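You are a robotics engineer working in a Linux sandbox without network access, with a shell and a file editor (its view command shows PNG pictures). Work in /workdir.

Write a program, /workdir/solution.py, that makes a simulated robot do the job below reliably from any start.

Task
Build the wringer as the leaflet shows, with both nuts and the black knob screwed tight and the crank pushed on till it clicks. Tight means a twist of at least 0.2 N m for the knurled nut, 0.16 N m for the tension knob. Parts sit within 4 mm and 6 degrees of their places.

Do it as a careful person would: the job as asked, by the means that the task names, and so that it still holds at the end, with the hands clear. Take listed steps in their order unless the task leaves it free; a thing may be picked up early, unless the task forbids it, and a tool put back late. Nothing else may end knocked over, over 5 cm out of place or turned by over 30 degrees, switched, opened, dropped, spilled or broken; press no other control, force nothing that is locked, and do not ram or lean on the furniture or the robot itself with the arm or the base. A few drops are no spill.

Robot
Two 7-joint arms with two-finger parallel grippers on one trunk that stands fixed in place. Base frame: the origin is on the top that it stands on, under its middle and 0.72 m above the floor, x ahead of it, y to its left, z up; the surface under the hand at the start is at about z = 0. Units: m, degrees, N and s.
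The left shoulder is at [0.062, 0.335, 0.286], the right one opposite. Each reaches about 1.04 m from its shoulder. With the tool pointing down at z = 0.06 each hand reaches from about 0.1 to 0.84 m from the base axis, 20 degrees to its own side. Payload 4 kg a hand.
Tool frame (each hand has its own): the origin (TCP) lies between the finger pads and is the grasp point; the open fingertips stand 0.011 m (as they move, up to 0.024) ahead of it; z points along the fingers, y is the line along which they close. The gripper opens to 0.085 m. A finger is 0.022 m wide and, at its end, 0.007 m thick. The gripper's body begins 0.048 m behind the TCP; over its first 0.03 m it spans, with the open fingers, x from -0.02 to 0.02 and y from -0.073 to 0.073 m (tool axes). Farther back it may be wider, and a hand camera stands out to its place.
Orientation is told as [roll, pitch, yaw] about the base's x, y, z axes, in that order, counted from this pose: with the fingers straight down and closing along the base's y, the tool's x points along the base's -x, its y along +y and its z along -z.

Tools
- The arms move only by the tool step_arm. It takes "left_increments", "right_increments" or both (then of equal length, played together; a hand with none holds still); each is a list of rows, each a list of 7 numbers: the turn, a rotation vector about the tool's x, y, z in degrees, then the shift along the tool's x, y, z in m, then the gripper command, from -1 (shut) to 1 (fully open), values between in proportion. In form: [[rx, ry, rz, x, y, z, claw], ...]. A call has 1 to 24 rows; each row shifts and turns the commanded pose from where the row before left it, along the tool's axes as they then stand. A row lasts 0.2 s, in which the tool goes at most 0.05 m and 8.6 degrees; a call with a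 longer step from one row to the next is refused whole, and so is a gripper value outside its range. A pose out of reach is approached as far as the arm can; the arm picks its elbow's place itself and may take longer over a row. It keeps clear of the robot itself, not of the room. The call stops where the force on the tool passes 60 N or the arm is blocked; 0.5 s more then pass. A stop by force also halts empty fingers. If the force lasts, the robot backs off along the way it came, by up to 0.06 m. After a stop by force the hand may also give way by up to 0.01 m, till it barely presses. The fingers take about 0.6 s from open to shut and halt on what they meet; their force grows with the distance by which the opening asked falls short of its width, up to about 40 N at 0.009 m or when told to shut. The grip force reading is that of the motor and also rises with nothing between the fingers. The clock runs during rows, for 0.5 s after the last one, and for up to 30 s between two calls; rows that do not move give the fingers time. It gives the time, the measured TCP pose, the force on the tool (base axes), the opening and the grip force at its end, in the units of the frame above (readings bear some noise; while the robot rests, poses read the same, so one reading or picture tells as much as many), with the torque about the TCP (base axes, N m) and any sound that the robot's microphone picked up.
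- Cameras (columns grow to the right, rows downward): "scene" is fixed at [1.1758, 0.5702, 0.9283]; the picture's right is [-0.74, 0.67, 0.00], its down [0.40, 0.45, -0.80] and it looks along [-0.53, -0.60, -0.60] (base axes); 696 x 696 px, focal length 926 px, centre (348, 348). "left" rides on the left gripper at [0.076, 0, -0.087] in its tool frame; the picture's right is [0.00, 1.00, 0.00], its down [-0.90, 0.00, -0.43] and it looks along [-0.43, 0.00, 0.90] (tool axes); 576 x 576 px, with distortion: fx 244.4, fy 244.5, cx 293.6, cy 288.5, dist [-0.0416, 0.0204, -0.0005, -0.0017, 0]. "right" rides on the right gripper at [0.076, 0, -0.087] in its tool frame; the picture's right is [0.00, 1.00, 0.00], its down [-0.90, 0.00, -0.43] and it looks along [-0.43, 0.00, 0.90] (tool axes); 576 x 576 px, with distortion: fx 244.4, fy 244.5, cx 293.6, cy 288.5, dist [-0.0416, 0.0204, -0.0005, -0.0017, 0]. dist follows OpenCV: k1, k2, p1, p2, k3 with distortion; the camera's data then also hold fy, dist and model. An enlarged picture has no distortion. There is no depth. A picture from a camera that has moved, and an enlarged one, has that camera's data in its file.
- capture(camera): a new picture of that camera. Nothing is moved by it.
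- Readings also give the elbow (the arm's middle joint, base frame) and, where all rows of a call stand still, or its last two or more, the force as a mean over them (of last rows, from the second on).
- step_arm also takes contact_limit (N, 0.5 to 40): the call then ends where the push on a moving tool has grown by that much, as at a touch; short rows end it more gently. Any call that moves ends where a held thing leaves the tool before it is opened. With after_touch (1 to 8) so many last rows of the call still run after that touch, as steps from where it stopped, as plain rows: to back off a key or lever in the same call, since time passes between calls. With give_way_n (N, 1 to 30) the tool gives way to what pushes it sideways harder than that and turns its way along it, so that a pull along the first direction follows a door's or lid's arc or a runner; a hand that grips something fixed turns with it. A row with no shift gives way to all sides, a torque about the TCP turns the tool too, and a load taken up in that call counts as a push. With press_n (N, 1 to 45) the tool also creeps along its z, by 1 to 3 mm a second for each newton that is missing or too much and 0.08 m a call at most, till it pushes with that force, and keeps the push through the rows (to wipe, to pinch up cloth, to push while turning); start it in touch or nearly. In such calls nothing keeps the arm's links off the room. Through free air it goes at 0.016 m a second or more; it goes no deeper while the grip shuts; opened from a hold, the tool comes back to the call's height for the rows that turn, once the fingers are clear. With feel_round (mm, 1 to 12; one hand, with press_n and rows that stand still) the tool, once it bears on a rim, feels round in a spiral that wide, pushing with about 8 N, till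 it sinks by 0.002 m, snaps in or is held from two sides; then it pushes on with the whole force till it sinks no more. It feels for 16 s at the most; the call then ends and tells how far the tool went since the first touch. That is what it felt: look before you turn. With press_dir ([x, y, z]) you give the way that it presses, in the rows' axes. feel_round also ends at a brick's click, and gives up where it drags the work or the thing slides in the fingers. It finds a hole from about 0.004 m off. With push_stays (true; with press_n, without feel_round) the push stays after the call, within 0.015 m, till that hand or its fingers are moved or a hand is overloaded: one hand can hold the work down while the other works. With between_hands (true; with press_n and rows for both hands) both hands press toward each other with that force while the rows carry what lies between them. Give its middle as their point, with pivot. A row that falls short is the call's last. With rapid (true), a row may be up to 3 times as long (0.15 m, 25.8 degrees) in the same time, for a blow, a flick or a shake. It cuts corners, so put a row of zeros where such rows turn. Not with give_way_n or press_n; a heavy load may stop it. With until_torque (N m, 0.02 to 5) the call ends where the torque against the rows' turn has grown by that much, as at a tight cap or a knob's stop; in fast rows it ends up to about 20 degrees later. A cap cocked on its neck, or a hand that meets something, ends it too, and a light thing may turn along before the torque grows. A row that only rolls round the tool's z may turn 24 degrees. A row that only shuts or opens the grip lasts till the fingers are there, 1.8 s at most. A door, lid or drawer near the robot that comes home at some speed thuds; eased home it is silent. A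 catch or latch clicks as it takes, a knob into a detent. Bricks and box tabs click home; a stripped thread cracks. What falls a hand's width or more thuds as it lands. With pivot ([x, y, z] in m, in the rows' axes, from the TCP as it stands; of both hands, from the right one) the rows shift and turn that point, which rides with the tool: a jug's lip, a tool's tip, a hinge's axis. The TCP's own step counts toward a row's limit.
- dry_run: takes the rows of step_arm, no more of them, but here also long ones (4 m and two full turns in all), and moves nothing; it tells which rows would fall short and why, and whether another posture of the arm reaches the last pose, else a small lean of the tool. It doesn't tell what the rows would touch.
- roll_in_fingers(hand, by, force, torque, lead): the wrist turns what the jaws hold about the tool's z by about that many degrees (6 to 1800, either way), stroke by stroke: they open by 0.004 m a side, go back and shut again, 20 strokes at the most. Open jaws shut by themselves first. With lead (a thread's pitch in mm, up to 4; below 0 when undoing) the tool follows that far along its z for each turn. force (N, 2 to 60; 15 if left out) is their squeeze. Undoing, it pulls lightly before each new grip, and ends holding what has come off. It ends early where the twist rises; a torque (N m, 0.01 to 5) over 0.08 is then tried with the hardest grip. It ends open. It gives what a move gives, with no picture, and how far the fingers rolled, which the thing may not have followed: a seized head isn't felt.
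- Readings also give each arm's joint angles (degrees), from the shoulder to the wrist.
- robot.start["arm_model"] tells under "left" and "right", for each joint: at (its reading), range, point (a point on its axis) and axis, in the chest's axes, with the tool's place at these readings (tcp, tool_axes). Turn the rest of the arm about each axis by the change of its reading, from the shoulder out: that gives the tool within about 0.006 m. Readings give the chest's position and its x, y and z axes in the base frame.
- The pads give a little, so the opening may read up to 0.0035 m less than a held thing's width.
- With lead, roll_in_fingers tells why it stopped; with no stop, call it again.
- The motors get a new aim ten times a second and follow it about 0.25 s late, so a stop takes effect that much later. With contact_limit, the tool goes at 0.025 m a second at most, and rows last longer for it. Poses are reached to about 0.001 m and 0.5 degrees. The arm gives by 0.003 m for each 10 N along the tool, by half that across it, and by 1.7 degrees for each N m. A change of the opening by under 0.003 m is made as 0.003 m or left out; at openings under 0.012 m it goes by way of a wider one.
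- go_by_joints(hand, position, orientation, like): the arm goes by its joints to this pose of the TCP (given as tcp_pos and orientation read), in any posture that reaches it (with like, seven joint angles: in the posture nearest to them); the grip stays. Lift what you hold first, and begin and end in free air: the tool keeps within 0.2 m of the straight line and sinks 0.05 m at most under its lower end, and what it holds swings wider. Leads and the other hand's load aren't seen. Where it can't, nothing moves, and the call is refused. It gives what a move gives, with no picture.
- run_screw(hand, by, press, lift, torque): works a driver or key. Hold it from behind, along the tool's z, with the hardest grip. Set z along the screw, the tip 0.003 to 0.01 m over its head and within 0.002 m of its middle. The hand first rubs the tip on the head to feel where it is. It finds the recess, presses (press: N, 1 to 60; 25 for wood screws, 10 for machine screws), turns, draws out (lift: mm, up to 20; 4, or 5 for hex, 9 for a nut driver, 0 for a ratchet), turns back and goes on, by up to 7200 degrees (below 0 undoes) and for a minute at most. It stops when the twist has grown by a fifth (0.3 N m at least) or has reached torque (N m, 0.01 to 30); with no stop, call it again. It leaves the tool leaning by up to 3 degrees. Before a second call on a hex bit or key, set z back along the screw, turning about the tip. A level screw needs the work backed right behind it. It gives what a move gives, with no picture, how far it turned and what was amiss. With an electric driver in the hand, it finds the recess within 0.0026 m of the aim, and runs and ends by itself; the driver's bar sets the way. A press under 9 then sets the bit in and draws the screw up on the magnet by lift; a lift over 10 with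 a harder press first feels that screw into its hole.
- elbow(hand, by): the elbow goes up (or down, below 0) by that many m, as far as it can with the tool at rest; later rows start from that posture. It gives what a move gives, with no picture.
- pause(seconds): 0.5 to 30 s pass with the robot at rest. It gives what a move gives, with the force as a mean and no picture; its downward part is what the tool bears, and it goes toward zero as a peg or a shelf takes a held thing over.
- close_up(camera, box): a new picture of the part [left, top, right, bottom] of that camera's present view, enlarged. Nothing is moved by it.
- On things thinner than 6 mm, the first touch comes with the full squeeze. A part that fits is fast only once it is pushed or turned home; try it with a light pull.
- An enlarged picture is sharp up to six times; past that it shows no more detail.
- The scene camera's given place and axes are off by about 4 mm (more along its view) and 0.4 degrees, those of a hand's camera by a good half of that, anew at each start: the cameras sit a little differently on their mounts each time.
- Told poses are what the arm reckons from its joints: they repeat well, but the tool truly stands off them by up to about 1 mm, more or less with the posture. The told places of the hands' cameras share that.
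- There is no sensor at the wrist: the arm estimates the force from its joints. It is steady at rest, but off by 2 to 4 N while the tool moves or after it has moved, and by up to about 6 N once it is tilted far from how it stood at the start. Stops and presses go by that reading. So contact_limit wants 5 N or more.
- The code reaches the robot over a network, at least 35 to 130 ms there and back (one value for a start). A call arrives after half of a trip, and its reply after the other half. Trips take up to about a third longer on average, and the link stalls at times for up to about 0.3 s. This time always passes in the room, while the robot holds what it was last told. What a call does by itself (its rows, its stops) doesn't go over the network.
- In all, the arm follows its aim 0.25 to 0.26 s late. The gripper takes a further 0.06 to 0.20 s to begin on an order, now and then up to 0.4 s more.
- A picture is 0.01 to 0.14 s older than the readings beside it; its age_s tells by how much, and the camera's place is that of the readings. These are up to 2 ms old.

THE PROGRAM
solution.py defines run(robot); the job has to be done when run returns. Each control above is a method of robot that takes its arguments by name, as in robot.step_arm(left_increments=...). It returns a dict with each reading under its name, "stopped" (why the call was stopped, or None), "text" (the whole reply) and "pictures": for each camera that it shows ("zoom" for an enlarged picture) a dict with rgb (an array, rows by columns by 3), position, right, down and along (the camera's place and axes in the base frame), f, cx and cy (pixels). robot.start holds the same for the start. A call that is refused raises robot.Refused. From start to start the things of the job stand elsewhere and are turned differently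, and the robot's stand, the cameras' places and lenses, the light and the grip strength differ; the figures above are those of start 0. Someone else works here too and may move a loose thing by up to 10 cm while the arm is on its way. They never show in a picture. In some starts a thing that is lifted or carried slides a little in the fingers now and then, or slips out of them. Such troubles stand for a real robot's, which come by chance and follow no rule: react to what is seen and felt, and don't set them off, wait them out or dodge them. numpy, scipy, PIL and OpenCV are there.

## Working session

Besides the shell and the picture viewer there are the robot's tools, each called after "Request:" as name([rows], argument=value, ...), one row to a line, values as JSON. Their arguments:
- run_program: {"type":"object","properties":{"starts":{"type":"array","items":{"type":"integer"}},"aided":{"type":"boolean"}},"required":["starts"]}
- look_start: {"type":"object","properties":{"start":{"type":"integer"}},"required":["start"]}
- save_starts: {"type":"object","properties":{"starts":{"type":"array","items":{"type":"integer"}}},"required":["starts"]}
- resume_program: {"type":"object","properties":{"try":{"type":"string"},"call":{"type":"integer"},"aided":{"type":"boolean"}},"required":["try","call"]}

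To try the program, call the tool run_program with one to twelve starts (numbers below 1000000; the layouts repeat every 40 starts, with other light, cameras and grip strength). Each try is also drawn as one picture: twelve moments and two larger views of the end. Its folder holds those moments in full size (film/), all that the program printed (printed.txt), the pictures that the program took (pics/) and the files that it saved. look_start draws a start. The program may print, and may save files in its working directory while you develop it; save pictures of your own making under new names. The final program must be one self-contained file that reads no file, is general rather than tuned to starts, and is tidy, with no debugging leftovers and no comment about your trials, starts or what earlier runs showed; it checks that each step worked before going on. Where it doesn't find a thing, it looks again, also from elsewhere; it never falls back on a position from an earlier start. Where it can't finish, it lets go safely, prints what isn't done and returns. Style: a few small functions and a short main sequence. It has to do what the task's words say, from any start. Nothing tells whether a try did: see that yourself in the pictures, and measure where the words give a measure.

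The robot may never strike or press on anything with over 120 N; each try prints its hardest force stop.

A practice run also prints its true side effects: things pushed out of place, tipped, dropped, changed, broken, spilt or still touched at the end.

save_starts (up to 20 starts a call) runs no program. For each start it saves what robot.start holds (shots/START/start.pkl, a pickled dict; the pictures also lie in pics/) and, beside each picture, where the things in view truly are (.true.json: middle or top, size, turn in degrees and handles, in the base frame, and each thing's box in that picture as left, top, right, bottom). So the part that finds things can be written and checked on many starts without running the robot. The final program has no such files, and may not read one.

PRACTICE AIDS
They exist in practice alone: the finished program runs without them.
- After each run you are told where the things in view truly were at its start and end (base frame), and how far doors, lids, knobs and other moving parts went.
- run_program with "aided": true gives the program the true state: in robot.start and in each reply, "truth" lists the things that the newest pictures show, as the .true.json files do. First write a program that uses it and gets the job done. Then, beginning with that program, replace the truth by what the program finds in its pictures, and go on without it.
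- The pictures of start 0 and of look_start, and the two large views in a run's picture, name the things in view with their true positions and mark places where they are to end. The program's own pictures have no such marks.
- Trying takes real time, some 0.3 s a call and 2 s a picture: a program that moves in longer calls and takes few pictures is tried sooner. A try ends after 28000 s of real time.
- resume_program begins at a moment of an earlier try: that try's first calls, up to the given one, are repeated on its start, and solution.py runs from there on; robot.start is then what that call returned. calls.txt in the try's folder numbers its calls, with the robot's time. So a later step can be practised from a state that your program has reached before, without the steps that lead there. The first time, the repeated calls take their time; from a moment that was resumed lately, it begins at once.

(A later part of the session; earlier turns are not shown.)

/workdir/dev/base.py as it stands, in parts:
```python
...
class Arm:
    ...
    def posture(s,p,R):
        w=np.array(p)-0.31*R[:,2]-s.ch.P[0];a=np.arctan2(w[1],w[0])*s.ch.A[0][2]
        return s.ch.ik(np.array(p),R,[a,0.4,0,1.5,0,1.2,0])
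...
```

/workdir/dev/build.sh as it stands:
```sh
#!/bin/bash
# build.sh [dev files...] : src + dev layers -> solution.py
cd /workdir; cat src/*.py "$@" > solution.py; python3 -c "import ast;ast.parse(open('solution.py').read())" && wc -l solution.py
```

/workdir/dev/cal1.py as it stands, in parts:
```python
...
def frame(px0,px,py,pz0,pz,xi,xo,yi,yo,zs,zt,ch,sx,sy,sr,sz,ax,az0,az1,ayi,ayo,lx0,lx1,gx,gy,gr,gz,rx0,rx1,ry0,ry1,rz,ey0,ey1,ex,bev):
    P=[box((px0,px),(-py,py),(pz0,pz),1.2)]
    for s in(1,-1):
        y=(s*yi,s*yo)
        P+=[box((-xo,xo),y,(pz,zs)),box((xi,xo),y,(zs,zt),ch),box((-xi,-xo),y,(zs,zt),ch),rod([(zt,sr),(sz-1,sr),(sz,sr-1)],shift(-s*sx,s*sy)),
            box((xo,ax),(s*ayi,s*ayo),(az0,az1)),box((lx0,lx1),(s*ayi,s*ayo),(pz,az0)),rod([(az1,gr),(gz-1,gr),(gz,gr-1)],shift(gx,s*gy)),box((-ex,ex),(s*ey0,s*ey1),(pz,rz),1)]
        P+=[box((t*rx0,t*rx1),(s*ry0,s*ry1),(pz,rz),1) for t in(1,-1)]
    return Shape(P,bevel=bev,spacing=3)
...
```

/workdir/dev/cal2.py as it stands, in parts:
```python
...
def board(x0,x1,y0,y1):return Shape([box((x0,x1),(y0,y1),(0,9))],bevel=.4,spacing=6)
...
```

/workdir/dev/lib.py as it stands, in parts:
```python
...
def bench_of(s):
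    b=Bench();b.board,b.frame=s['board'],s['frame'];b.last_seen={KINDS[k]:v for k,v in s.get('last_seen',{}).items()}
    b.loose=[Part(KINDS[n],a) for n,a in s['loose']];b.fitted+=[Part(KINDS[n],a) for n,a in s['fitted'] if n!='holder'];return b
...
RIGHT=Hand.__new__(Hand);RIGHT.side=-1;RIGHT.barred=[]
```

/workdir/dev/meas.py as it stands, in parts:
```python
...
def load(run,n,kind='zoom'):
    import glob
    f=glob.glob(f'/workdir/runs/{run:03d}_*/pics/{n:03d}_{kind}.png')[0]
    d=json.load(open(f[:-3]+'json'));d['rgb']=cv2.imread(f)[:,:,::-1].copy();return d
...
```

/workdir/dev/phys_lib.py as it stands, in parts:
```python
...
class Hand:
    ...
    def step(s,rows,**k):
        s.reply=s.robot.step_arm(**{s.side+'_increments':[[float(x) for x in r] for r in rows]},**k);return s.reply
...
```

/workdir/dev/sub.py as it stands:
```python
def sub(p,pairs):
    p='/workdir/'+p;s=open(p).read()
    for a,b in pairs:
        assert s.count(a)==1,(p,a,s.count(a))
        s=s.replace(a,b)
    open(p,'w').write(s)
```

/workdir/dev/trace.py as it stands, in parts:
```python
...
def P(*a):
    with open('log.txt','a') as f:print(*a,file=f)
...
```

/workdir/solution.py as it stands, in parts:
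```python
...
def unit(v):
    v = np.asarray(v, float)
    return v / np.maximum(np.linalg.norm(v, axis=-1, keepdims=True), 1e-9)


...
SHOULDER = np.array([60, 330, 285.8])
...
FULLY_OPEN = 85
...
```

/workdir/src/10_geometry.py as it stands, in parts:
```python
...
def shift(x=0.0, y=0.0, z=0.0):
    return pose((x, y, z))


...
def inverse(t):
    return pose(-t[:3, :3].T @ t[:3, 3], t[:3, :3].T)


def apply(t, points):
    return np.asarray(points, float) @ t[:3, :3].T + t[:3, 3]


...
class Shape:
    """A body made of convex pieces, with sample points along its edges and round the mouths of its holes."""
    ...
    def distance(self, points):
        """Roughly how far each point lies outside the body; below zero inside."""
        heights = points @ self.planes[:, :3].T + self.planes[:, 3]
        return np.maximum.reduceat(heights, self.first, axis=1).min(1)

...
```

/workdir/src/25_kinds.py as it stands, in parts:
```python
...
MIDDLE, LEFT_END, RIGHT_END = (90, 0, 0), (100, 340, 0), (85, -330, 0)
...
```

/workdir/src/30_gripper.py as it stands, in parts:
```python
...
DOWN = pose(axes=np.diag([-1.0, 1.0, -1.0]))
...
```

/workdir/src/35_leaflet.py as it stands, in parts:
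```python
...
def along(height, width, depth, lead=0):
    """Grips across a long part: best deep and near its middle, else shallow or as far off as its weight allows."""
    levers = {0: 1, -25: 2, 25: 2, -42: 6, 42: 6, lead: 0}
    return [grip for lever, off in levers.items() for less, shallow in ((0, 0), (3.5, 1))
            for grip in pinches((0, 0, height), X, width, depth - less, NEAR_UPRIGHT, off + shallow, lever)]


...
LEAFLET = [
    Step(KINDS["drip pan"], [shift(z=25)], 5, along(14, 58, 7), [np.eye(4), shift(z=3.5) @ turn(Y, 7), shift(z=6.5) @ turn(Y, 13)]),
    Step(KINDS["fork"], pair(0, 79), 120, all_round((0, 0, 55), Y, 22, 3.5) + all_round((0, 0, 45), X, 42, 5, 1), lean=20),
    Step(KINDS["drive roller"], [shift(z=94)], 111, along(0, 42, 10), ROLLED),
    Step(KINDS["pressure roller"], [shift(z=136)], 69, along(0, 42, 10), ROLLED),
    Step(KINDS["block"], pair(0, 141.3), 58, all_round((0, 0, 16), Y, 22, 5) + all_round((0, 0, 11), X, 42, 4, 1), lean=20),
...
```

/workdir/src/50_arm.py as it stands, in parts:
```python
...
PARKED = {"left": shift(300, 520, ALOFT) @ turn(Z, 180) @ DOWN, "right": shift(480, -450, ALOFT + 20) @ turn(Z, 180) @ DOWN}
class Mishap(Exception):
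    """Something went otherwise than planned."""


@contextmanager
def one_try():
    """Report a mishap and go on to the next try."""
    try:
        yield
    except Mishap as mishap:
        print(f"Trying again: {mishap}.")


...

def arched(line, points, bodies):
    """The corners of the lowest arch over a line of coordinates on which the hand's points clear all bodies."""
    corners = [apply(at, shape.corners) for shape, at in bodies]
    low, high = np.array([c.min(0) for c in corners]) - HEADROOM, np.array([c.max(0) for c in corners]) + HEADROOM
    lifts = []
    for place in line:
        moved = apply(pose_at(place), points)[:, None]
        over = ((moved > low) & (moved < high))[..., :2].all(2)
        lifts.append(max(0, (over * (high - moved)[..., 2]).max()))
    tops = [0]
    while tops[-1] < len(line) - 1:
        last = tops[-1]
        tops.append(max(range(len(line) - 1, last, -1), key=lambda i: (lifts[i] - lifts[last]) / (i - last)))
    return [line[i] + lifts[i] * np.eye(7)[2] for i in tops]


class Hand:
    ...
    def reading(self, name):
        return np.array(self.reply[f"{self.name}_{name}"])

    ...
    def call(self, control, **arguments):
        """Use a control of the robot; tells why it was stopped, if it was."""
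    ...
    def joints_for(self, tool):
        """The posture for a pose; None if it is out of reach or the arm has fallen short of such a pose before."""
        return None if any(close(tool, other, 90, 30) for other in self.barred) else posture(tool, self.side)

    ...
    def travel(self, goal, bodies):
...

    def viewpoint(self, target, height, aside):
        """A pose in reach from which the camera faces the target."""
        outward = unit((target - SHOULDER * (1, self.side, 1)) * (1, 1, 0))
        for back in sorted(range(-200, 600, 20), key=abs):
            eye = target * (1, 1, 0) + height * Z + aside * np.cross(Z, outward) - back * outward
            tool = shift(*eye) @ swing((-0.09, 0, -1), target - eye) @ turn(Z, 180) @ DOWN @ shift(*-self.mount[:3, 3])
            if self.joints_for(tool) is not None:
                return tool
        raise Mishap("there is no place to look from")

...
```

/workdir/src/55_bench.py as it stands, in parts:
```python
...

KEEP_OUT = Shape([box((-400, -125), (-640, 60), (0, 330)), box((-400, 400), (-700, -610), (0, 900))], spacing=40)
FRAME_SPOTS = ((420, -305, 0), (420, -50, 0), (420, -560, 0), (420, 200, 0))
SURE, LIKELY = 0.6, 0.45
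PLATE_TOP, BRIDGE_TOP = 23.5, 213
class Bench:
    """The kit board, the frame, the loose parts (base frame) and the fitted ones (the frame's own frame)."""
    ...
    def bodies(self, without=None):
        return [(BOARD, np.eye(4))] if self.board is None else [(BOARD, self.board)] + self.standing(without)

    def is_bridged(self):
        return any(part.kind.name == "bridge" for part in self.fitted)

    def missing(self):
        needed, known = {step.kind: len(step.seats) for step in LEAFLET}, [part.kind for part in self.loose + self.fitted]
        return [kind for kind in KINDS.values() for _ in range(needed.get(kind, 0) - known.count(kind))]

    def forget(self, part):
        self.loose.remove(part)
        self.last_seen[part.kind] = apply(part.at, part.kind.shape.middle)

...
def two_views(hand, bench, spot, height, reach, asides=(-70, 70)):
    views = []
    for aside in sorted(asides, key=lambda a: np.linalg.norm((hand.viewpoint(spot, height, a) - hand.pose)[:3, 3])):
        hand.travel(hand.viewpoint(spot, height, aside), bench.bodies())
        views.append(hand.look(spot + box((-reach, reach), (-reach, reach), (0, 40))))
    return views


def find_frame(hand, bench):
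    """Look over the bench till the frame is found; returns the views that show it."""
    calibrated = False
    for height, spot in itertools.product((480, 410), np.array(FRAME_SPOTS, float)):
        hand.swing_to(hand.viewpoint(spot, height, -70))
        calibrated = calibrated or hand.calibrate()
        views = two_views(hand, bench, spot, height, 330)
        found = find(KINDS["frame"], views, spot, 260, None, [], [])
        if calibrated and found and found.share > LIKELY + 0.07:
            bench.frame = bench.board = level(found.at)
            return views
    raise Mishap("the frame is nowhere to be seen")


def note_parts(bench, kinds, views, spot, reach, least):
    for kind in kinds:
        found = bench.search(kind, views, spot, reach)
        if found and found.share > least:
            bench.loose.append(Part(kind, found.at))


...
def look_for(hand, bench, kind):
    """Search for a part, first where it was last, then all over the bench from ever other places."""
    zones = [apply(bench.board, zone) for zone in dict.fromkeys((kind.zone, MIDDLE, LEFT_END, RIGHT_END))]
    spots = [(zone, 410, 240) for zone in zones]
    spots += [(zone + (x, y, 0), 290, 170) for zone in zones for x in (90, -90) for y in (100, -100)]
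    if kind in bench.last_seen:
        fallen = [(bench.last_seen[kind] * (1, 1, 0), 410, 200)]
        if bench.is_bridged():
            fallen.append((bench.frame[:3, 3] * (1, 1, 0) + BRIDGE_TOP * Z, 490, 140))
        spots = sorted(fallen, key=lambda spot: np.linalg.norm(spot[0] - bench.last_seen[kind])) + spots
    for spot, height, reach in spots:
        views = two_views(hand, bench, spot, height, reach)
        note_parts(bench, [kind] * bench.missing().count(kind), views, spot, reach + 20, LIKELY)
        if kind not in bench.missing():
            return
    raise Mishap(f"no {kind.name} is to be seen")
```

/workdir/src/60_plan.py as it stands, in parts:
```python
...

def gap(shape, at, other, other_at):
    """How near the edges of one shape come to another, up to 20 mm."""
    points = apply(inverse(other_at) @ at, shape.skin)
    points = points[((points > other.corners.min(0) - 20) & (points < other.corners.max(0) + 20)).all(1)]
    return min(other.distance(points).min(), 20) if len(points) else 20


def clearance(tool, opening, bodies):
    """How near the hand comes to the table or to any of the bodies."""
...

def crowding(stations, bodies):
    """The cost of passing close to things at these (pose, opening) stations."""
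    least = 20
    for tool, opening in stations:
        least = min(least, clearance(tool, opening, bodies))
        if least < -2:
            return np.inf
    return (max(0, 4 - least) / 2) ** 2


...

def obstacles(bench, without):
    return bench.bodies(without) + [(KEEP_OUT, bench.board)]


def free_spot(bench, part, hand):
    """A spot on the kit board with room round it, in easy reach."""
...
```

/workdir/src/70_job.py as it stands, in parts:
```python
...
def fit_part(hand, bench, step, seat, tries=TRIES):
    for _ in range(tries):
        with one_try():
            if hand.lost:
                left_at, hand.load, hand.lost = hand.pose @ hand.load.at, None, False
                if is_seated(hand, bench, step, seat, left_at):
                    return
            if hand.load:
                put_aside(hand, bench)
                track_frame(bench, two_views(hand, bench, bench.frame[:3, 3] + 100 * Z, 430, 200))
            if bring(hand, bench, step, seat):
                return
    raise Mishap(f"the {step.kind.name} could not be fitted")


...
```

```bash
cd /workdir && python3 - <<'E'
exec(open('dev/sub.py').read())
sub('src/50_arm.py',[('''    """Something went otherwise than planned."""

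''','''    """Something went otherwise than planned."""


class DeadEnd(Mishap):
    """Trying again would not help."""

'''),('''        yield
    except Mishap as mishap:
''','''        yield
    except DeadEnd:
        raise
    except Mishap as mishap:
''')])
sub('src/55_bench.py',[('''        if found and found.share > least:
''','''        if found and found.share > (SURE if bench.is_kept_out(apply(found.at, kind.shape.middle)) else least):
'''),('''    def missing(self):
''','''    def is_kept_out(self, point):
        return KEEP_OUT.distance(apply(inverse(self.board), point[None]))[0] <= 0

    def missing(self):
'''),('''    for spot, height, reach in spots:
        views = two_views(hand, bench, spot, height, reach)
''','''    for asides, (spot, height, reach) in itertools.product(((-70, 70), (-130, 10), (-10, 130)), spots):
        views = two_views(hand, bench, spot, height, reach, asides)
'''),('''    raise Mishap(f"no {kind.name} is to be seen")''','''    raise DeadEnd(f"no {kind.name} is to be seen")'''),
('''KEEP_OUT = Shape(''','''# The room's other things stand behind the frame and along the wall; the hands stay away from there.
KEEP_OUT = Shape(''')])
E
sed -n '/^class Shape/,/^def /p' src/10_geometry.py | sed -n '/def distance/,/^$/p'
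cat > dev/t_views.py <<'E'
exec(open('/workdir/dev/lib.py').read())
s=pickle.load(open('runs/027_start33015/state0.pkl','rb'));vars(RIGHT).update(s['hands']['right']);bad=n=0
for f in glob.glob('runs/02[0-3]_*/state0.pkl'):
    b=bench_of(pickle.load(open(f,'rb'))['bench'])
    zones=[apply(b.board,z) for z in (MIDDLE,LEFT_END,RIGHT_END)]
    spots=[(z,410,240) for z in zones]+[(z+(x,y,0),290,170) for z in zones for x in (90,-90) for y in (100,-100)]+[(b.frame[:3,3]*(1,1,0)+BRIDGE_TOP*Z,490,140)]
    for (spot,h,r),a in itertools.product(spots,(-70,70,-130,10,-10,130)):
        n+=1
        try:
            t=RIGHT.viewpoint(spot,h,a);c=clearance(t,85,obstacles(b,None))
            if c<15:print(f.split('/')[1],spot-b.board[:3,3],h,a,'clear',round(c),round(clearance(t,85,b.bodies())),t[:3,3]-b.board[:3,3])
        except Mishap:bad+=1;print('none',f,spot,h,a)
print(bad,n)
E
OMP_NUM_THREADS=1 python3 dev/t_views.py > /tmp/v.txt; tail -1 /tmp/v.txt; wc -l /tmp/v.txt; grep '020_start0 \|020_start29 ' /tmp/v.txt; grep none /tmp/v.txt | head
```

```text
    def distance(self, points):
        """Roughly how far each point lies outside the body; below zero inside."""
        heights = points @ self.planes[:, :3].T + self.planes[:, 3]
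        return np.maximum.reduceat(heights, self.first, axis=1).min(1)

0 3840
857 /tmp/v.txt
020_start0 [ -0.  100.1   0. ] 290 -70 clear 15 15 [-51.6  54.4 204. ]
020_start0 [ -0.  100.1   0. ] 290 10 clear 14 20 [-69.8 105.9 195.5]
020_start0 [ -0.  100.1   0. ] 290 -10 clear 8 20 [-65.3  93.3 197. ]
020_start0 [ -0.  -99.9   0. ] 290 -70 clear -34 20 [ -82.8 -144.6  193.7]
020_start0 [ -0.  -99.9   0. ] 290 70 clear 14 15 [-51.9 -55.  204.2]
020_start0 [ -0.  -99.9   0. ] 290 -130 clear -52 20 [ -96.5 -184.1  195.7]
020_start0 [ -0.  -99.9   0. ] 290 10 clear -7 20 [-65.4 -94.1 197. ]
020_start0 [ -0.  -99.9   0. ] 290 -10 clear -13 20 [ -69.7 -106.7  195.5]
020_start0 [  9.5 240.2   0. ] 290 -70 clear 1 1 [-27.3 201.9 208.7]
020_start0 [  9.5 240.2   0. ] 290 -130 clear 3 3 [  1.7 166.3 221.9]
020_start0 [ 175.5 -429.9    0. ] 290 -130 clear -28 20 [  48.6 -493.9  185.8]
020_start0 [  -4.5 -229.9    0. ] 290 -70 clear -56 20 [-101.3 -266.4  188.9]
020_start0 [  -4.5 -229.9    0. ] 290 70 clear 5 5 [ -41.3 -192.6  208.9]
020_start0 [  -4.5 -229.9    0. ] 290 -130 clear -87 20 [-127.  -298.   187.3]
020_start0 [  -4.5 -229.9    0. ] 290 10 clear -8 20 [ -67.8 -225.2  197.7]
020_start0 [  -4.5 -229.9    0. ] 290 -10 clear -21 20 [ -76.3 -235.6  194.8]
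020_start0 [  -4.5 -229.9    0. ] 290 130 clear 0 0 [ -12.4 -156.9  222.1]
020_start0 [  -4.5 -429.9    0. ] 290 -70 clear -67 20 [-110.7 -455.7  185.6]
020_start0 [  -4.5 -429.9    0. ] 290 -130 clear -105 20 [-144.2 -477.8  181.4]
020_start0 [  -4.5 -429.9    0. ] 290 10 clear -6 20 [ -66.4 -426.7  198.2]
020_start0 [  -4.5 -429.9    0. ] 290 -10 clear -24 20 [ -77.6 -434.1  194.3]
020_start29 [-0.  99.9  0. ] 290 -70 clear 10 10 [-44.6  56.8 206.2]
020_start29 [-0.  99.9  0. ] 290 70 clear 15 20 [-89.7 140.3 191.6]
020_start29 [-0.  99.9  0. ] 290 10 clear 13 20 [-70.7 105.2 195.1]
020_start29 [-0.  99.9  0. ] 290 -10 clear 8 20 [-64.4  93.5 197.3]
020_start29 [  -0.  -100.1    0. ] 290 -70 clear -42 20 [ -89.6 -141.6  191.4]
020_start29 [  -0.  -100.1    0. ] 290 70 clear 11 11 [-44.6 -58.1 206.5]
020_start29 [  -0.  -100.1    0. ] 290 -130 clear -67 20 [-109.2 -178.   191.7]
020_start29 [  -0.  -100.1    0. ] 290 10 clear -5 20 [-64.4 -94.7 197.3]
020_start29 [  -0.  -100.1    0. ] 290 -10 clear -15 20 [ -70.7 -106.5  195.1]
020_start29 [ 10.4 239.9   0. ] 290 -70 clear 10 10 [-19.1 208.3 211. ]
020_start29 [ 10.4 239.9   0. ] 290 -130 clear 4 4 [ 16.9 178.8 225.7]
020_start29 [ 174.6 -430.1    0. ] 290 -130 clear -8 20 [  40.5 -486.   183.3]
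020_start29 [  -5.4 -230.1    0. ] 290 -70 clear -65 20 [-109.3 -259.1  186.4]
020_start29 [  -5.4 -230.1    0. ] 290 70 clear 13 13 [ -34.2 -200.3  211.3]
020_start29 [  -5.4 -230.1    0. ] 290 -130 clear -101 20 [-141.  -284.   182.8]
020_start29 [  -5.4 -230.1    0. ] 290 10 clear -7 20 [ -67.6 -226.5  198.1]
020_start29 [  -5.4 -230.1    0. ] 290 -10 clear -23 20 [ -78.2 -234.8  194.4]
020_start29 [  -5.4 -230.1    0. ] 290 130 clear 6 6 [   2.4 -171.4  226.3]
020_start29 [  -5.4 -430.1    0. ] 290 -70 clear -72 20 [-115.5 -448.5  184.2]
020_start29 [  -5.4 -430.1    0. ] 290 -130 clear -111 20 [-152.2 -463.9  178.9]
020_start29 [  -5.4 -430.1    0. ] 290 10 clear -5 20 [ -66.7 -428.   198.4]
020_start29 [  -5.4 -430.1    0. ] 290 -10 clear -24 20 [ -79.1 -433.2  194.1]
```

```bash
cd /workdir && cat > dev/t_views2.py <<'E'
exec(open('/workdir/dev/lib.py').read())
import inspect as I
s=pickle.load(open('runs/027_start33015/state0.pkl','rb'));vars(RIGHT).update(s['hands']['right']);out={}
new=len(I.signature(Hand.viewpoint).parameters)>4
for f in sorted(glob.glob('runs/02[0-3]_*/state14.pkl')):
    b=bench_of(pickle.load(open(f,'rb'))['bench'])
    zones=[apply(b.board,z) for z in (MIDDLE,LEFT_END,RIGHT_END)]
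    L=[('zone',z,410,a) for z in zones for a in(-70,70)]+[('seat',apply(b.frame@seat,st.kind.shape.middle),430,a) for st in LEAFLET for seat in st.seats for a in(-90,90)]
    L+=[('low',z+(x,y,0),290,a) for z in zones for x in (90,-90) for y in (100,-100) for a in(-130,-70,70,130)]
    for i,(tag,spot,h,a) in enumerate(L):
        t=RIGHT.viewpoint(spot,h,a,*([obstacles(b,None)] if new else []));out[f,i]=(tag,t,clearance(t,85,obstacles(b,None)),clearance(t,85,b.bodies()))
for tag in('zone','seat','low'):print(tag,'min clearance keepout/real',np.min([v[2:] for v in out.values() if v[0]==tag],0),'n<15',sum(v[2]<15 for v in out.values() if v[0]==tag),'of',sum(v[0]==tag for v in out.values()))
if not new:pickle.dump(out,open('/tmp/views_old.pkl','wb'))
else:
    old=pickle.load(open('/tmp/views_old.pkl','rb'))
    for tag in('zone','seat','low'):
        d=np.array([(v[1]-old[k][1])[:3,3] for k,v in out.items() if v[0]==tag]);print(tag,'changed',(np.abs(d).max(1)>1).sum(),'max',np.abs(d).max(0))
E
OMP_NUM_THREADS=1 python3 dev/t_views2.py
```

```text
zone min clearance keepout/real [20 20] n<15 0 of 222
seat min clearance keepout/real [ 3.7 20. ] n<15 74 of 1184
low min clearance keepout/real [-111.4  -11.7] n<15 560 of 1776
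```

View /workdir/start0/pics/000_scene.png

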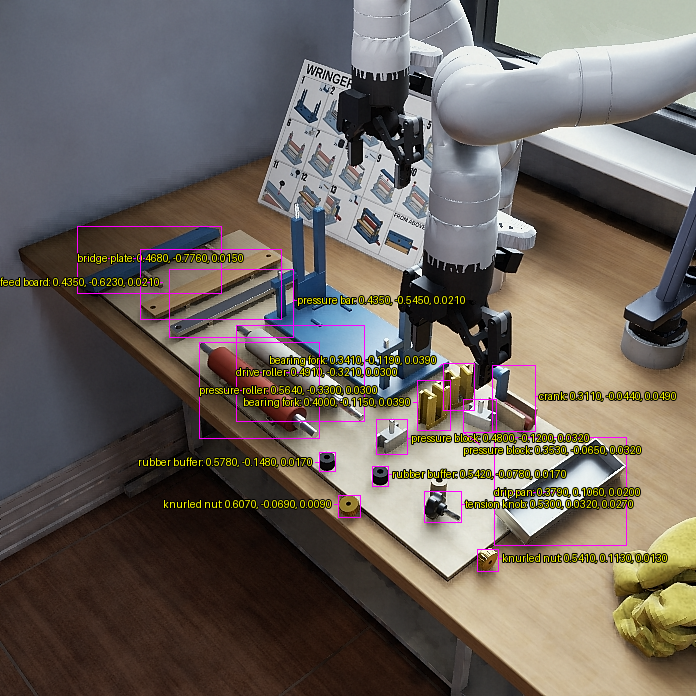

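```bash
cd /workdir && python3 - <<'E'
exec(open('dev/sub.py').read())
s=open('src/60_plan.py').read()
a=s.index('def gap(');b=s.index('def crowding(')
block=s[a:b];open('src/60_plan.py','w').write(s[:a]+s[b:])
sub('src/50_arm.py',[('def arched(',block+'def arched('),
('''    def viewpoint(self, target, height, aside):
        """A pose in reach from which the camera faces the target."""
        outward = unit((target - SHOULDER * (1, self.side, 1)) * (1, 1, 0))
        for back in sorted(range(-200, 600, 20), key=abs):
            eye = target * (1, 1, 0) + height * Z + aside * np.cross(Z, outward) - back * outward
''','''    def viewpoint(self, target, height, aside, bodies):
        """A pose in reach and clear of the bodies from which the camera faces the target."""
        outward = unit((target - SHOULDER * (1, self.side, 1)) * (1, 1, 0))
        for back, rise in sorted(itertools.product(range(-200, 600, 20), range(0, 200, 30)), key=lambda way: abs(way[0]) + way[1]):
            eye = target * (1, 1, 0) + (height + rise) * Z + aside * np.cross(Z, outward) - back * outward
'''),('''            if self.joints_for(tool) is not None:
                return tool
''','''            if self.joints_for(tool) is not None and clearance(tool, FULLY_OPEN, bodies) > 15:
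                return tool
''')])
sub('src/60_plan.py',[('''def obstacles(bench, without):
    return bench.bodies(without) + [(KEEP_OUT, bench.board)]


''','')])
sub('src/55_bench.py',[('''    def is_bridged(self):''','''    def obstacles(self, without=None):
        return self.bodies(without) + ([] if self.board is None else [(KEEP_OUT, self.board)])

    def is_bridged(self):'''),
('''    views = []
    for aside in sorted(asides, key=lambda a: np.linalg.norm((hand.viewpoint(spot, height, a) - hand.pose)[:3, 3])):
        hand.travel(hand.viewpoint(spot, height, aside), bench.bodies())
''','''    views, tools = [], [hand.viewpoint(spot, height, aside, bench.obstacles()) for aside in asides]
    for tool in sorted(tools, key=lambda tool: np.linalg.norm((tool - hand.pose)[:3, 3])):
        hand.travel(tool, bench.bodies())
'''),('hand.viewpoint(spot, height, -70))','hand.viewpoint(spot, height, -70, []))'),
("# The room's other things stand behind the frame and along the wall; the hands stay away from there.","# The hands stay away from the leaflet behind the frame, and from the wall at the table's end.")])
import re,glob
for f in glob.glob('src/*.py'):
    s=open(f).read();t=re.sub(r'obstacles\(bench, None\)','bench.obstacles()',s);t=re.sub(r'obstacles\(bench, part\)','bench.obstacles(part)',t)
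    if t!=s:open(f,'w').write(t)
E
grep -n 'obstacles' src/*.py | grep -v 'bench.obstacles'; echo 'def obstacles(b,w):return b.obstacles(w)' >> dev/lib.py; dev/build.sh; awk 'length>132' solution.py; python3 dev/names.py; OMP_NUM_THREADS=1 python3 dev/t_views2.py
cat > /tmp/t.py <<'E'
exec(open('/workdir/dev/lib.py').read())
s=pickle.load(open('runs/027_start33015/state0.pkl','rb'));vars(RIGHT).update(s['hands']['right'])
import runpy;old=runpy.run_path('dev/solution_v024.py');O=old['Hand'].__new__(old['Hand']);vars(O).update(s['hands']['right'])
for h in(480,410):
  for sp in np.array(FRAME_SPOTS,float):
    for a in(-70,70):print(RIGHT.viewpoint(sp,h,a,Bench().obstacles())[:3,3]-O.viewpoint(sp,h,a)[:3,3],end=' ')
E
OMP_NUM_THREADS=1 python3 /tmp/t.py
```

```text
src/55_bench.py:29:    def obstacles(self, without=None):
1683 solution.py
undefined []
unused ['run', '_', '__init__']
long []
[0. 0. 0.] [0. 0. 0.] [0. 0. 0.] [0. 0. 0.] [0. 0. 0.] [0. 0. 0.] [0. 0. 0.] [0. 0. 0.] [0. 0. 0.] [0. 0. 0.] [0. 0. 0.] [0. 0. 0.] [0. 0. 0.] [0. 0. 0.] [0. 0. 0.] [0. 0. 0.] Traceback (most recent call last):
  File "/workdir/dev/t_views2.py", line 11, in <module>
    t=RIGHT.viewpoint(spot,h,a,*([obstacles(b,None)] if new else []));out[f,i]=(tag,t,clearance(t,85,obstacles(b,None)),clearance(t,85,b.bodies()))
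  File "/workdir/src/50_arm.py", line 204, in viewpoint
    raise Mishap("there is no place to look from")
Mishap: there is no place to look from
```

```bash
cd /workdir && python3 - <<'E'
exec(open('dev/sub.py').read())
sub('src/50_arm.py',[('range(0, 200, 30)','range(0, 300, 30)')])
sub('src/55_bench.py',[('''        views = two_views(hand, bench, spot, height, reach, asides)
        note_parts(bench, [kind] * bench.missing().count(kind), views, spot, reach + 20, LIKELY)
''','''        with one_try():
            views = two_views(hand, bench, spot, height, reach, asides)
            note_parts(bench, [kind] * bench.missing().count(kind), views, spot, reach + 20, LIKELY)
''')])
sub('dev/t_views2.py',[("        t=RIGHT.viewpoint(spot,h,a,*([obstacles(b,None)] if new else []));out","        try:t=RIGHT.viewpoint(spot,h,a,*([obstacles(b,None)] if new else []))\n        except Mishap:print('none',f,tag,spot-b.board[:3,3],a);continue\n        out")])
E
OMP_NUM_THREADS=1 python3 dev/t_views2.py | tail -12
```

```text
zone min clearance keepout/real [20 20] n<15 0 of 222
seat min clearance keepout/real [15. 20.] n<15 0 of 1184
low min clearance keepout/real [15. 15.] n<15 0 of 1776
zone changed 0 max [0. 0. 0.]
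seat changed 74 max [23.2 17.4 30.1]
low changed 564 max [ 81.4  81.2 213.9]
```

```bash
cd /workdir && cat > dev/stress2.py <<'E'

# ================================================================ DEV STRESS 2: forced put_aside, wound arm with load, blind search
import zlib
RNG=np.random.default_rng(zlib.crc32(os.getcwd().encode()))
class S: step=None;aside=False;wind=False;blind=0
_fp2=fit_part
def fit_part(hand,bench,step,seat,**k):
    S.step=step;S.aside=RNG.random()<.5;S.wind=step.kind.shape.radius<60 and RNG.random()<.25
    if step.kind.name=='feed board' and RNG.random()<.6:
        S.blind=36;bench.forget(next(p for p in bench.loose if p.kind is step.kind));P('  DEV BLIND')
    _fp2(hand,bench,step,seat,**k)
_np2=note_parts
def note_parts(*a):
    if S.blind:S.blind-=1
    else:_np2(*a)
_aim2=aim
def aim(hand,bench,step,goal,back):
    r=_aim2(hand,bench,step,goal,back)
    if S.aside:
        S.aside=False
        if step.kind.name in('buffer','nut') and RNG.random()<.6:hand.load.at=shift(z=-9)@hand.load.at;P('  DEV DEEP')
        raise Mishap('dev aside')
    return r
_take2=take
def take(hand,bench,plan):
    _take2(hand,bench,plan)
    if S.wind:
        S.wind=False;M=shift(-110,25)@PARKED['right'];q=posture(M,-1);hand.travel(M,bench.bodies())
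        o=Rotation.from_matrix((M @ DOWN)[:3, :3]).as_euler("xyz", degrees=True)
        for t in(0,.5,1,1):
            with suppress(Mishap):hand.call("go_by_joints",hand='right',position=(M[:3,3]/1000).tolist(),orientation=o.tolist(),like=(q+t*np.array([170,0,170,0,0,0,0])).tolist())
        P('  DEV WOUND',hand.reading('joint angles'))
E
dev/build.sh dev/trace.py dev/stress2.py dev/full_main.py
```

```text
1812 solution.py
```

Request:
run_program(starts=[37003,38005,39009,40018,41022,42036], aided=true)

```text
start 37003: the program ran to its end; ended at 1994 s after 833 calls; force stops 0; side effects: none; picture: runs/031_start37003/film.png
truly, at the start (base frame, m): drip pan middle [0.385, 0.055, 0.021], turned 180.0 degrees; drive roller middle [0.491, -0.321, 0.03], turned 180.0 degrees; pressure roller middle [0.564, -0.33, 0.03], turned 180.0 degrees; bearing fork middle [0.4, -0.115, 0.039], turned 90.0 degrees; pressure block middle [0.48, -0.12, 0.032], turned 90.0 degrees; rubber buffer middle [0.537, -0.116, 0.017], turned 111.0 degrees; bearing fork middle [0.332, -0.128, 0.039], turned 89.0 degrees; pressure block middle [0.594, -0.073, 0.032], turned 38.0 degrees; rubber buffer middle [0.58, -0.162, 0.017], turned 170.0 degrees; pressure bar middle [0.435, -0.545, 0.021], turned 180.0 degrees; bridge plate middle [0.41, -0.742, 0.024], turned 171.0 degrees; feed board middle [0.435, -0.623, 0.021], turned 180.0 degrees; knurled nut middle [0.609, -0.002, 0.013], turned -87.0 degrees; knurled nut middle [0.537, 0.023, 0.017], turned -79.0 degrees; tension knob middle [0.448, -0.01, 0.026], turned 144.0 degrees; crank middle [0.311, -0.044, 0.049], turned -180.0 degrees
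truly, at the end (base frame, m): drip pan middle [0.35, -0.33, 0.037], turned 90.0 degrees; drive roller middle [0.35, -0.323, 0.094], turned 180.0 degrees; pressure roller middle [0.351, -0.331, 0.135], turned 0.0 degrees; bearing fork middle [0.35, -0.456, 0.109], turned 90.0 degrees; pressure block middle [0.349, -0.456, 0.164], turned 90.0 degrees; rubber buffer middle [0.349, -0.456, 0.171], turned 90.0 degrees; bearing fork middle [0.35, -0.206, 0.109], turned 90.0 degrees; pressure block middle [0.35, -0.206, 0.164], turned 90.0 degrees; rubber buffer middle [0.35, -0.206, 0.171], turned 155.0 degrees; pressure bar middle [0.349, -0.331, 0.183], turned 90.0 degrees; bridge plate middle [0.35, -0.33, 0.206], turned 90.0 degrees; feed board middle [0.411, -0.331, 0.105], turned 90.0 degrees; knurled nut middle [0.327, -0.205, 0.22], turned -61.0 degrees; knurled nut middle [0.373, -0.455, 0.22], turned -155.0 degrees; tension knob middle [0.35, -0.33, 0.212], turned 151.0 degrees; crank middle [0.35, -0.15, 0.065], turned -7.0 degrees
Trying again: dev aside.
Trying again: the fingers did not close on the part.
Trying again: dev aside.
Trying again: dev aside.
Trying again: dev aside.
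Trying again: dev aside.
Trying again: dev aside.
Trying again: dev aside.
Trying again: dev aside.

start 38005: the program ran to its end; ended at 552 s after 315 calls; force stops 0; side effects: none; picture: runs/031_start38005/film.png
truly, at the start (base frame, m): drip pan middle [0.435, 0.105, 0.021], turned 180.0 degrees; drive roller middle [0.541, -0.271, 0.03], turned 180.0 degrees; pressure roller middle [0.614, -0.28, 0.03], turned 180.0 degrees; bearing fork middle [0.62, -0.007, 0.039], turned -57.0 degrees; pressure block middle [0.408, -0.025, 0.032], turned -107.0 degrees; rubber buffer middle [0.477, -0.017, 0.017], turned -43.0 degrees; bearing fork middle [0.44, -0.103, 0.039], turned -83.0 degrees; pressure block middle [0.53, -0.015, 0.032], turned 90.0 degrees; rubber buffer middle [0.622, -0.084, 0.017], turned 64.0 degrees; pressure bar middle [0.485, -0.495, 0.021], turned 180.0 degrees; bridge plate middle [0.485, -0.665, 0.024], turned 180.0 degrees; feed board middle [0.485, -0.573, 0.021], turned 180.0 degrees; knurled nut middle [0.461, 0.044, 0.017], turned -52.0 degrees; knurled nut middle [0.66, 0.061, 0.008], turned -18.0 degrees; tension knob middle [0.621, 0.146, 0.027], turned 165.0 degrees; crank middle [0.361, 0.006, 0.049], turned -180.0 degrees
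truly, at the end (base frame, m): drip pan middle [0.399, -0.28, 0.037], turned 90.0 degrees; drive roller middle [0.541, -0.271, 0.03], turned 180.0 degrees; pressure roller middle [0.614, -0.28, 0.03], turned 180.0 degrees; bearing fork middle [0.4, -0.406, 0.109], turned -90.0 degrees; pressure block middle [0.408, -0.025, 0.032], turned -107.0 degrees; rubber buffer middle [0.477, -0.017, 0.017], turned -43.0 degrees; bearing fork middle [0.441, -0.104, 0.039], turned -83.0 degrees; pressure block middle [0.53, -0.015, 0.032], turned 90.0 degrees; rubber buffer middle [0.622, -0.084, 0.017], turned 64.0 degrees; pressure bar middle [0.485, -0.495, 0.021], turned 180.0 degrees; bridge plate middle [0.485, -0.665, 0.024], turned 180.0 degrees; feed board middle [0.485, -0.573, 0.021], turned 180.0 degrees; knurled nut middle [0.461, 0.044, 0.017], turned -52.0 degrees; knurled nut middle [0.66, 0.061, 0.008], turned -18.0 degrees; tension knob middle [0.552, 0.045, 0.036], turned 178.0 degrees; crank middle [0.361, 0.006, 0.049], turned -180.0 degrees
solution.py:1724: UserWarning: Gimbal lock detected. Setting third angle to zero since it is not possible to uniquely determine all angles.
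  P(f'  {name} ({time.process_time()-t:.1f}s)',show(r,*a));return r
Trying again: dev aside.
Trying again: dev aside.
Trying again: dev aside.
Trying again: the right arm fell short.
Trying again: the right arm fell short.
Trying again: the right arm fell short.
Trying again: the right arm fell short.
Trying again: the right arm fell short.
Trying again: the right arm fell short.
Trying again: the right arm fell short.
Trying again: the right arm fell short.
Trying again: the right arm fell short.
Trying again: the right arm fell short.
Trying again: the right arm fell short.
Stopped: the fork could not be fitted. Not done: fork, drive roller, pressure roller, block, block, buffer, buffer, bar, bridge, nut, nut, knob, feed board, crank.

start 39009: the program ran to its end; ended at 1752 s after 825 calls; force stops 0; side effects: none; picture: runs/031_start39009/film.png
truly, at the start (base frame, m): drip pan middle [0.351, 0.161, 0.019], turned 6.0 degrees; drive roller middle [0.441, -0.271, 0.03], turned 180.0 degrees; pressure roller middle [0.514, -0.28, 0.03], turned 180.0 degrees; bearing fork middle [0.361, -0.099, 0.039], turned -95.0 degrees; pressure block middle [0.43, -0.07, 0.032], turned 90.0 degrees; rubber buffer middle [0.533, -0.095, 0.017], turned 4.0 degrees; bearing fork middle [0.35, -0.005, 0.039], turned 90.0 degrees; pressure block middle [0.455, -0.026, 0.032], turned -77.0 degrees; rubber buffer middle [0.529, -0.05, 0.017], turned -177.0 degrees; pressure bar middle [0.385, -0.495, 0.021], turned 180.0 degrees; bridge plate middle [0.386, -0.706, 0.021], turned 4.0 degrees; feed board middle [0.385, -0.573, 0.021], turned 180.0 degrees; knurled nut middle [0.33, 0.064, 0.017], turned 137.0 degrees; knurled nut middle [0.517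, 0.079, 0.017], turned -174.0 degrees; tension knob middle [0.485, 0.128, 0.027], turned -94.0 degrees; crank middle [0.261, 0.006, 0.049], turned -180.0 degrees
truly, at the end (base frame, m): drip pan middle [0.3, -0.28, 0.037], turned 90.0 degrees; drive roller middle [0.3, -0.273, 0.094], turned 180.0 degrees; pressure roller middle [0.301, -0.282, 0.135], turned -180.0 degrees; bearing fork middle [0.3, -0.155, 0.109], turned -90.0 degrees; pressure block middle [0.299, -0.155, 0.164], turned 90.0 degrees; rubber buffer middle [0.3, -0.406, 0.171], turned -45.0 degrees; bearing fork middle [0.3, -0.406, 0.109], turned 90.0 degrees; pressure block middle [0.299, -0.406, 0.164], turned -90.0 degrees; rubber buffer middle [0.3, -0.155, 0.171], turned 170.0 degrees; bridge plate middle [0.299, -0.279, 0.206], turned -90.0 degrees; feed board middle [0.361, -0.279, 0.105], turned -90.0 degrees; knurled nut middle [0.277, -0.155, 0.22], turned 109.0 degrees; knurled nut middle [0.323, -0.405, 0.22], turned 112.0 degrees; tension knob middle [0.299, -0.279, 0.212], turned 165.0 degrees; crank middle [0.3, -0.1, 0.065], turned -1.0 degrees; yellow t-shirt middle [0.339, 0.371, 0.031], its own corners (two of the hem, then the upper outer ends) [[0.367, 0.405, 0.002], [0.356, 0.347, 0.001], [0.371, 0.285, 0.001], [0.302, 0.419, 0.001]], the middle of its top edge [0.323, 0.315, 0.022], 20% lying open
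solution.py:1724: UserWarning: Gimbal lock detected. Setting third angle to zero since it is not possible to uniquely determine all angles.
  P(f'  {name} ({time.process_time()-t:.1f}s)',show(r,*a));return r
Trying again: dev aside.
Trying again: dev aside.
Trying again: dev aside.
Trying again: dev aside.
Trying again: dev aside.
Trying again: dev aside.
Trying again: dev aside.
Trying again: dev aside.

start 40018: the program ran to its end; ended at 1882 s after 778 calls; force stops 0; side effects: none; picture: runs/031_start40018/film.png
truly, at the start (base frame, m): drip pan middle [0.481, 0.107, 0.02], turned -179.0 degrees; drive roller middle [0.541, -0.321, 0.03], turned 180.0 degrees; pressure roller middle [0.614, -0.33, 0.03], turned 180.0 degrees; bearing fork middle [0.434, -0.147, 0.039], turned -81.0 degrees; pressure block middle [0.594, -0.084, 0.032], turned 173.0 degrees; rubber buffer middle [0.628, -0.144, 0.017], turned 73.0 degrees; bearing fork middle [0.431, -0.067, 0.039], turned 125.0 degrees; pressure block middle [0.517, -0.071, 0.032], turned 62.0 degrees; rubber buffer middle [0.368, -0.123, 0.017], turned 142.0 degrees; pressure bar middle [0.485, -0.545, 0.021], turned 180.0 degrees; bridge plate middle [0.513, -0.718, 0.024], turned -168.0 degrees; feed board middle [0.485, -0.623, 0.021], turned 180.0 degrees; knurled nut middle [0.474, 0.042, 0.017], turned -140.0 degrees; knurled nut middle [0.611, -0.012, 0.017], turned -139.0 degrees; tension knob middle [0.627, 0.097, 0.027], turned 109.0 degrees; crank middle [0.361, -0.044, 0.049], turned -180.0 degrees
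truly, at the end (base frame, m): drip pan middle [0.4, -0.329, 0.037], turned 90.0 degrees; drive roller middle [0.4, -0.323, 0.094], turned 180.0 degrees; pressure roller middle [0.401, -0.33, 0.135], turned 180.0 degrees; bearing fork middle [0.4, -0.206, 0.109], turned -90.0 degrees; pressure block middle [0.399, -0.456, 0.164], turned 90.0 degrees; rubber buffer middle [0.398, -0.455, 0.171], turned 49.0 degrees; bearing fork middle [0.4, -0.456, 0.109], turned 90.0 degrees; pressure block middle [0.399, -0.206, 0.164], turned 90.0 degrees; rubber buffer middle [0.399, -0.205, 0.171], turned 74.0 degrees; pressure bar middle [0.399, -0.331, 0.183], turned 90.0 degrees; bridge plate middle [0.4, -0.329, 0.206], turned 90.0 degrees; feed board middle [0.462, -0.33, 0.105], turned 90.0 degrees; knurled nut middle [0.422, -0.455, 0.22], turned 160.0 degrees; knurled nut middle [0.377, -0.205, 0.22], turned -171.0 degrees; tension knob middle [0.4, -0.329, 0.212], turned 151.0 degrees; crank middle [0.401, -0.15, 0.065], turned -4.0 degrees
Trying again: dev aside.
Trying again: dev aside.
Trying again: dev aside.
Trying again: dev aside.
Trying again: dev aside.
Trying again: dev aside.
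Trying again: dev aside.
Trying again: dev aside.

start 41022: the program ran to its end; ended at 1912 s after 867 calls; force stops 0; side effects: none; picture: runs/031_start41022/film.png
truly, at the start (base frame, m): drip pan middle [0.344, 0.039, 0.021], turned 152.0 degrees; drive roller middle [0.491, -0.371, 0.03], turned 180.0 degrees; pressure roller middle [0.564, -0.38, 0.03], turned 180.0 degrees; bearing fork middle [0.338, -0.18, 0.039], turned 178.0 degrees; pressure block middle [0.485, -0.16, 0.032], turned -90.0 degrees; rubber buffer middle [0.56, -0.175, 0.017], turned 90.0 degrees; bearing fork middle [0.514, -0.113, 0.039], turned 89.0 degrees; pressure block middle [0.458, -0.11, 0.032], turned 94.0 degrees; rubber buffer middle [0.56, -0.12, 0.017], turned 90.0 degrees; pressure bar middle [0.435, -0.595, 0.021], turned -180.0 degrees; bridge plate middle [0.435, -0.765, 0.024], turned -180.0 degrees; feed board middle [0.435, -0.673, 0.021], turned -180.0 degrees; knurled nut middle [0.606, 0.048, 0.009], turned 26.0 degrees; knurled nut middle [0.572, -0.069, 0.017], turned -140.0 degrees; tension knob middle [0.484, 0.01, 0.027], turned -139.0 degrees; crank middle [0.311, -0.094, 0.049], turned -180.0 degrees
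truly, at the end (base frame, m): drip pan middle [0.351, -0.38, 0.037], turned 90.0 degrees; drive roller middle [0.35, -0.373, 0.094], turned 180.0 degrees; pressure roller middle [0.351, -0.381, 0.135], turned 180.0 degrees; bearing fork middle [0.35, -0.256, 0.109], turned 90.0 degrees; pressure block middle [0.349, -0.506, 0.164], turned -90.0 degrees; rubber buffer middle [0.349, -0.506, 0.171], turned 75.0 degrees; bearing fork middle [0.35, -0.506, 0.109], turned 90.0 degrees; pressure block middle [0.349, -0.256, 0.164], turned 90.0 degrees; rubber buffer middle [0.348, -0.255, 0.171], turned 79.0 degrees; bridge plate middle [0.35, -0.381, 0.206], turned 90.0 degrees; feed board middle [0.411, -0.381, 0.105], turned 90.0 degrees; knurled nut middle [0.327, -0.255, 0.22], turned 0.0 degrees; knurled nut middle [0.372, -0.505, 0.22], turned 142.0 degrees; tension knob middle [0.35, -0.381, 0.212], turned 136.0 degrees; crank middle [0.35, -0.2, 0.065], turned -179.0 degrees; wringer frame middle [0.362, -0.38, 0.117], turned 90.0 degrees
solution.py:1724: UserWarning: Gimbal lock detected. Setting third angle to zero since it is not possible to uniquely determine all angles.
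  P(f'  {name} ({time.process_time()-t:.1f}s)',show(r,*a));return r
Trying again: dev aside.
Trying again: dev aside.
Trying again: the right arm fell short.
Trying again: the right arm fell short.
Trying again: the right arm fell short.
Trying again: the right arm fell short.
Trying again: the right arm fell short.
Trying again: the right arm fell short.
Trying again: the right arm fell short.
Trying again: the right arm fell short.
Trying again: the right arm fell short.
Trying again: the right arm fell short.
Trying again: dev aside.
Trying again: dev aside.
Trying again: dev aside.
Trying again: dev aside.
Trying again: dev aside.
Trying again: dev aside.

start 42036: the program ran to its end; ended at 1840 s after 848 calls; force stops 0; side effects: none; picture: runs/031_start42036/film.png
truly, at the start (base frame, m): drip pan middle [0.435, 0.105, 0.021], turned 180.0 degrees; drive roller middle [0.541, -0.271, 0.03], turned 180.0 degrees; pressure roller middle [0.614, -0.28, 0.03], turned 180.0 degrees; bearing fork middle [0.466, -0.049, 0.039], turned 76.0 degrees; pressure block middle [0.398, -0.086, 0.032], turned 4.0 degrees; rubber buffer middle [0.582, -0.061, 0.017], turned -148.0 degrees; bearing fork middle [0.425, 0.002, 0.039], turned -67.0 degrees; pressure block middle [0.574, -0.006, 0.032], turned 63.0 degrees; rubber buffer middle [0.655, -0.022, 0.013], turned -178.0 degrees; pressure bar middle [0.485, -0.495, 0.021], turned 180.0 degrees; bridge plate middle [0.534, -0.707, 0.02], turned 6.0 degrees; feed board middle [0.485, -0.573, 0.021], turned 180.0 degrees; knurled nut middle [0.564, 0.121, 0.017], turned -167.0 degrees; knurled nut middle [0.627, 0.164, 0.008], turned -172.0 degrees; tension knob middle [0.483, 0.031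, 0.026], turned 89.0 degrees; crank middle [0.361, 0.006, 0.049], turned -180.0 degrees
truly, at the end (base frame, m): drip pan middle [0.399, -0.281, 0.037], turned 90.0 degrees; drive roller middle [0.4, -0.273, 0.094], turned 0.0 degrees; pressure roller middle [0.399, -0.282, 0.135], turned 0.0 degrees; bearing fork middle [0.399, -0.156, 0.109], turned 90.0 degrees; pressure block middle [0.399, -0.156, 0.164], turned -90.0 degrees; rubber buffer middle [0.4, -0.406, 0.171], turned 178.0 degrees; bearing fork middle [0.4, -0.406, 0.109], turned -90.0 degrees; pressure block middle [0.4, -0.406, 0.164], turned 90.0 degrees; rubber buffer middle [0.4, -0.156, 0.171], turned 71.0 degrees; bridge plate middle [0.4, -0.282, 0.206], turned -90.0 degrees; feed board middle [0.461, -0.28, 0.105], turned -90.0 degrees; knurled nut middle [0.423, -0.405, 0.22], turned 99.0 degrees; knurled nut middle [0.376, -0.156, 0.22], turned 113.0 degrees; tension knob middle [0.4, -0.282, 0.212], turned 109.0 degrees; crank middle [0.4, -0.1, 0.065], turned 0.0 degrees; wringer frame middle [0.412, -0.281, 0.117], turned 90.0 degrees
Trying again: dev aside.
Trying again: the fork slipped out.
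Trying again: dev aside.
Trying again: dev aside.
Trying again: dev aside.
Trying again: dev aside.
Trying again: dev aside.
Trying again: dev aside.
Trying again: dev aside.
```

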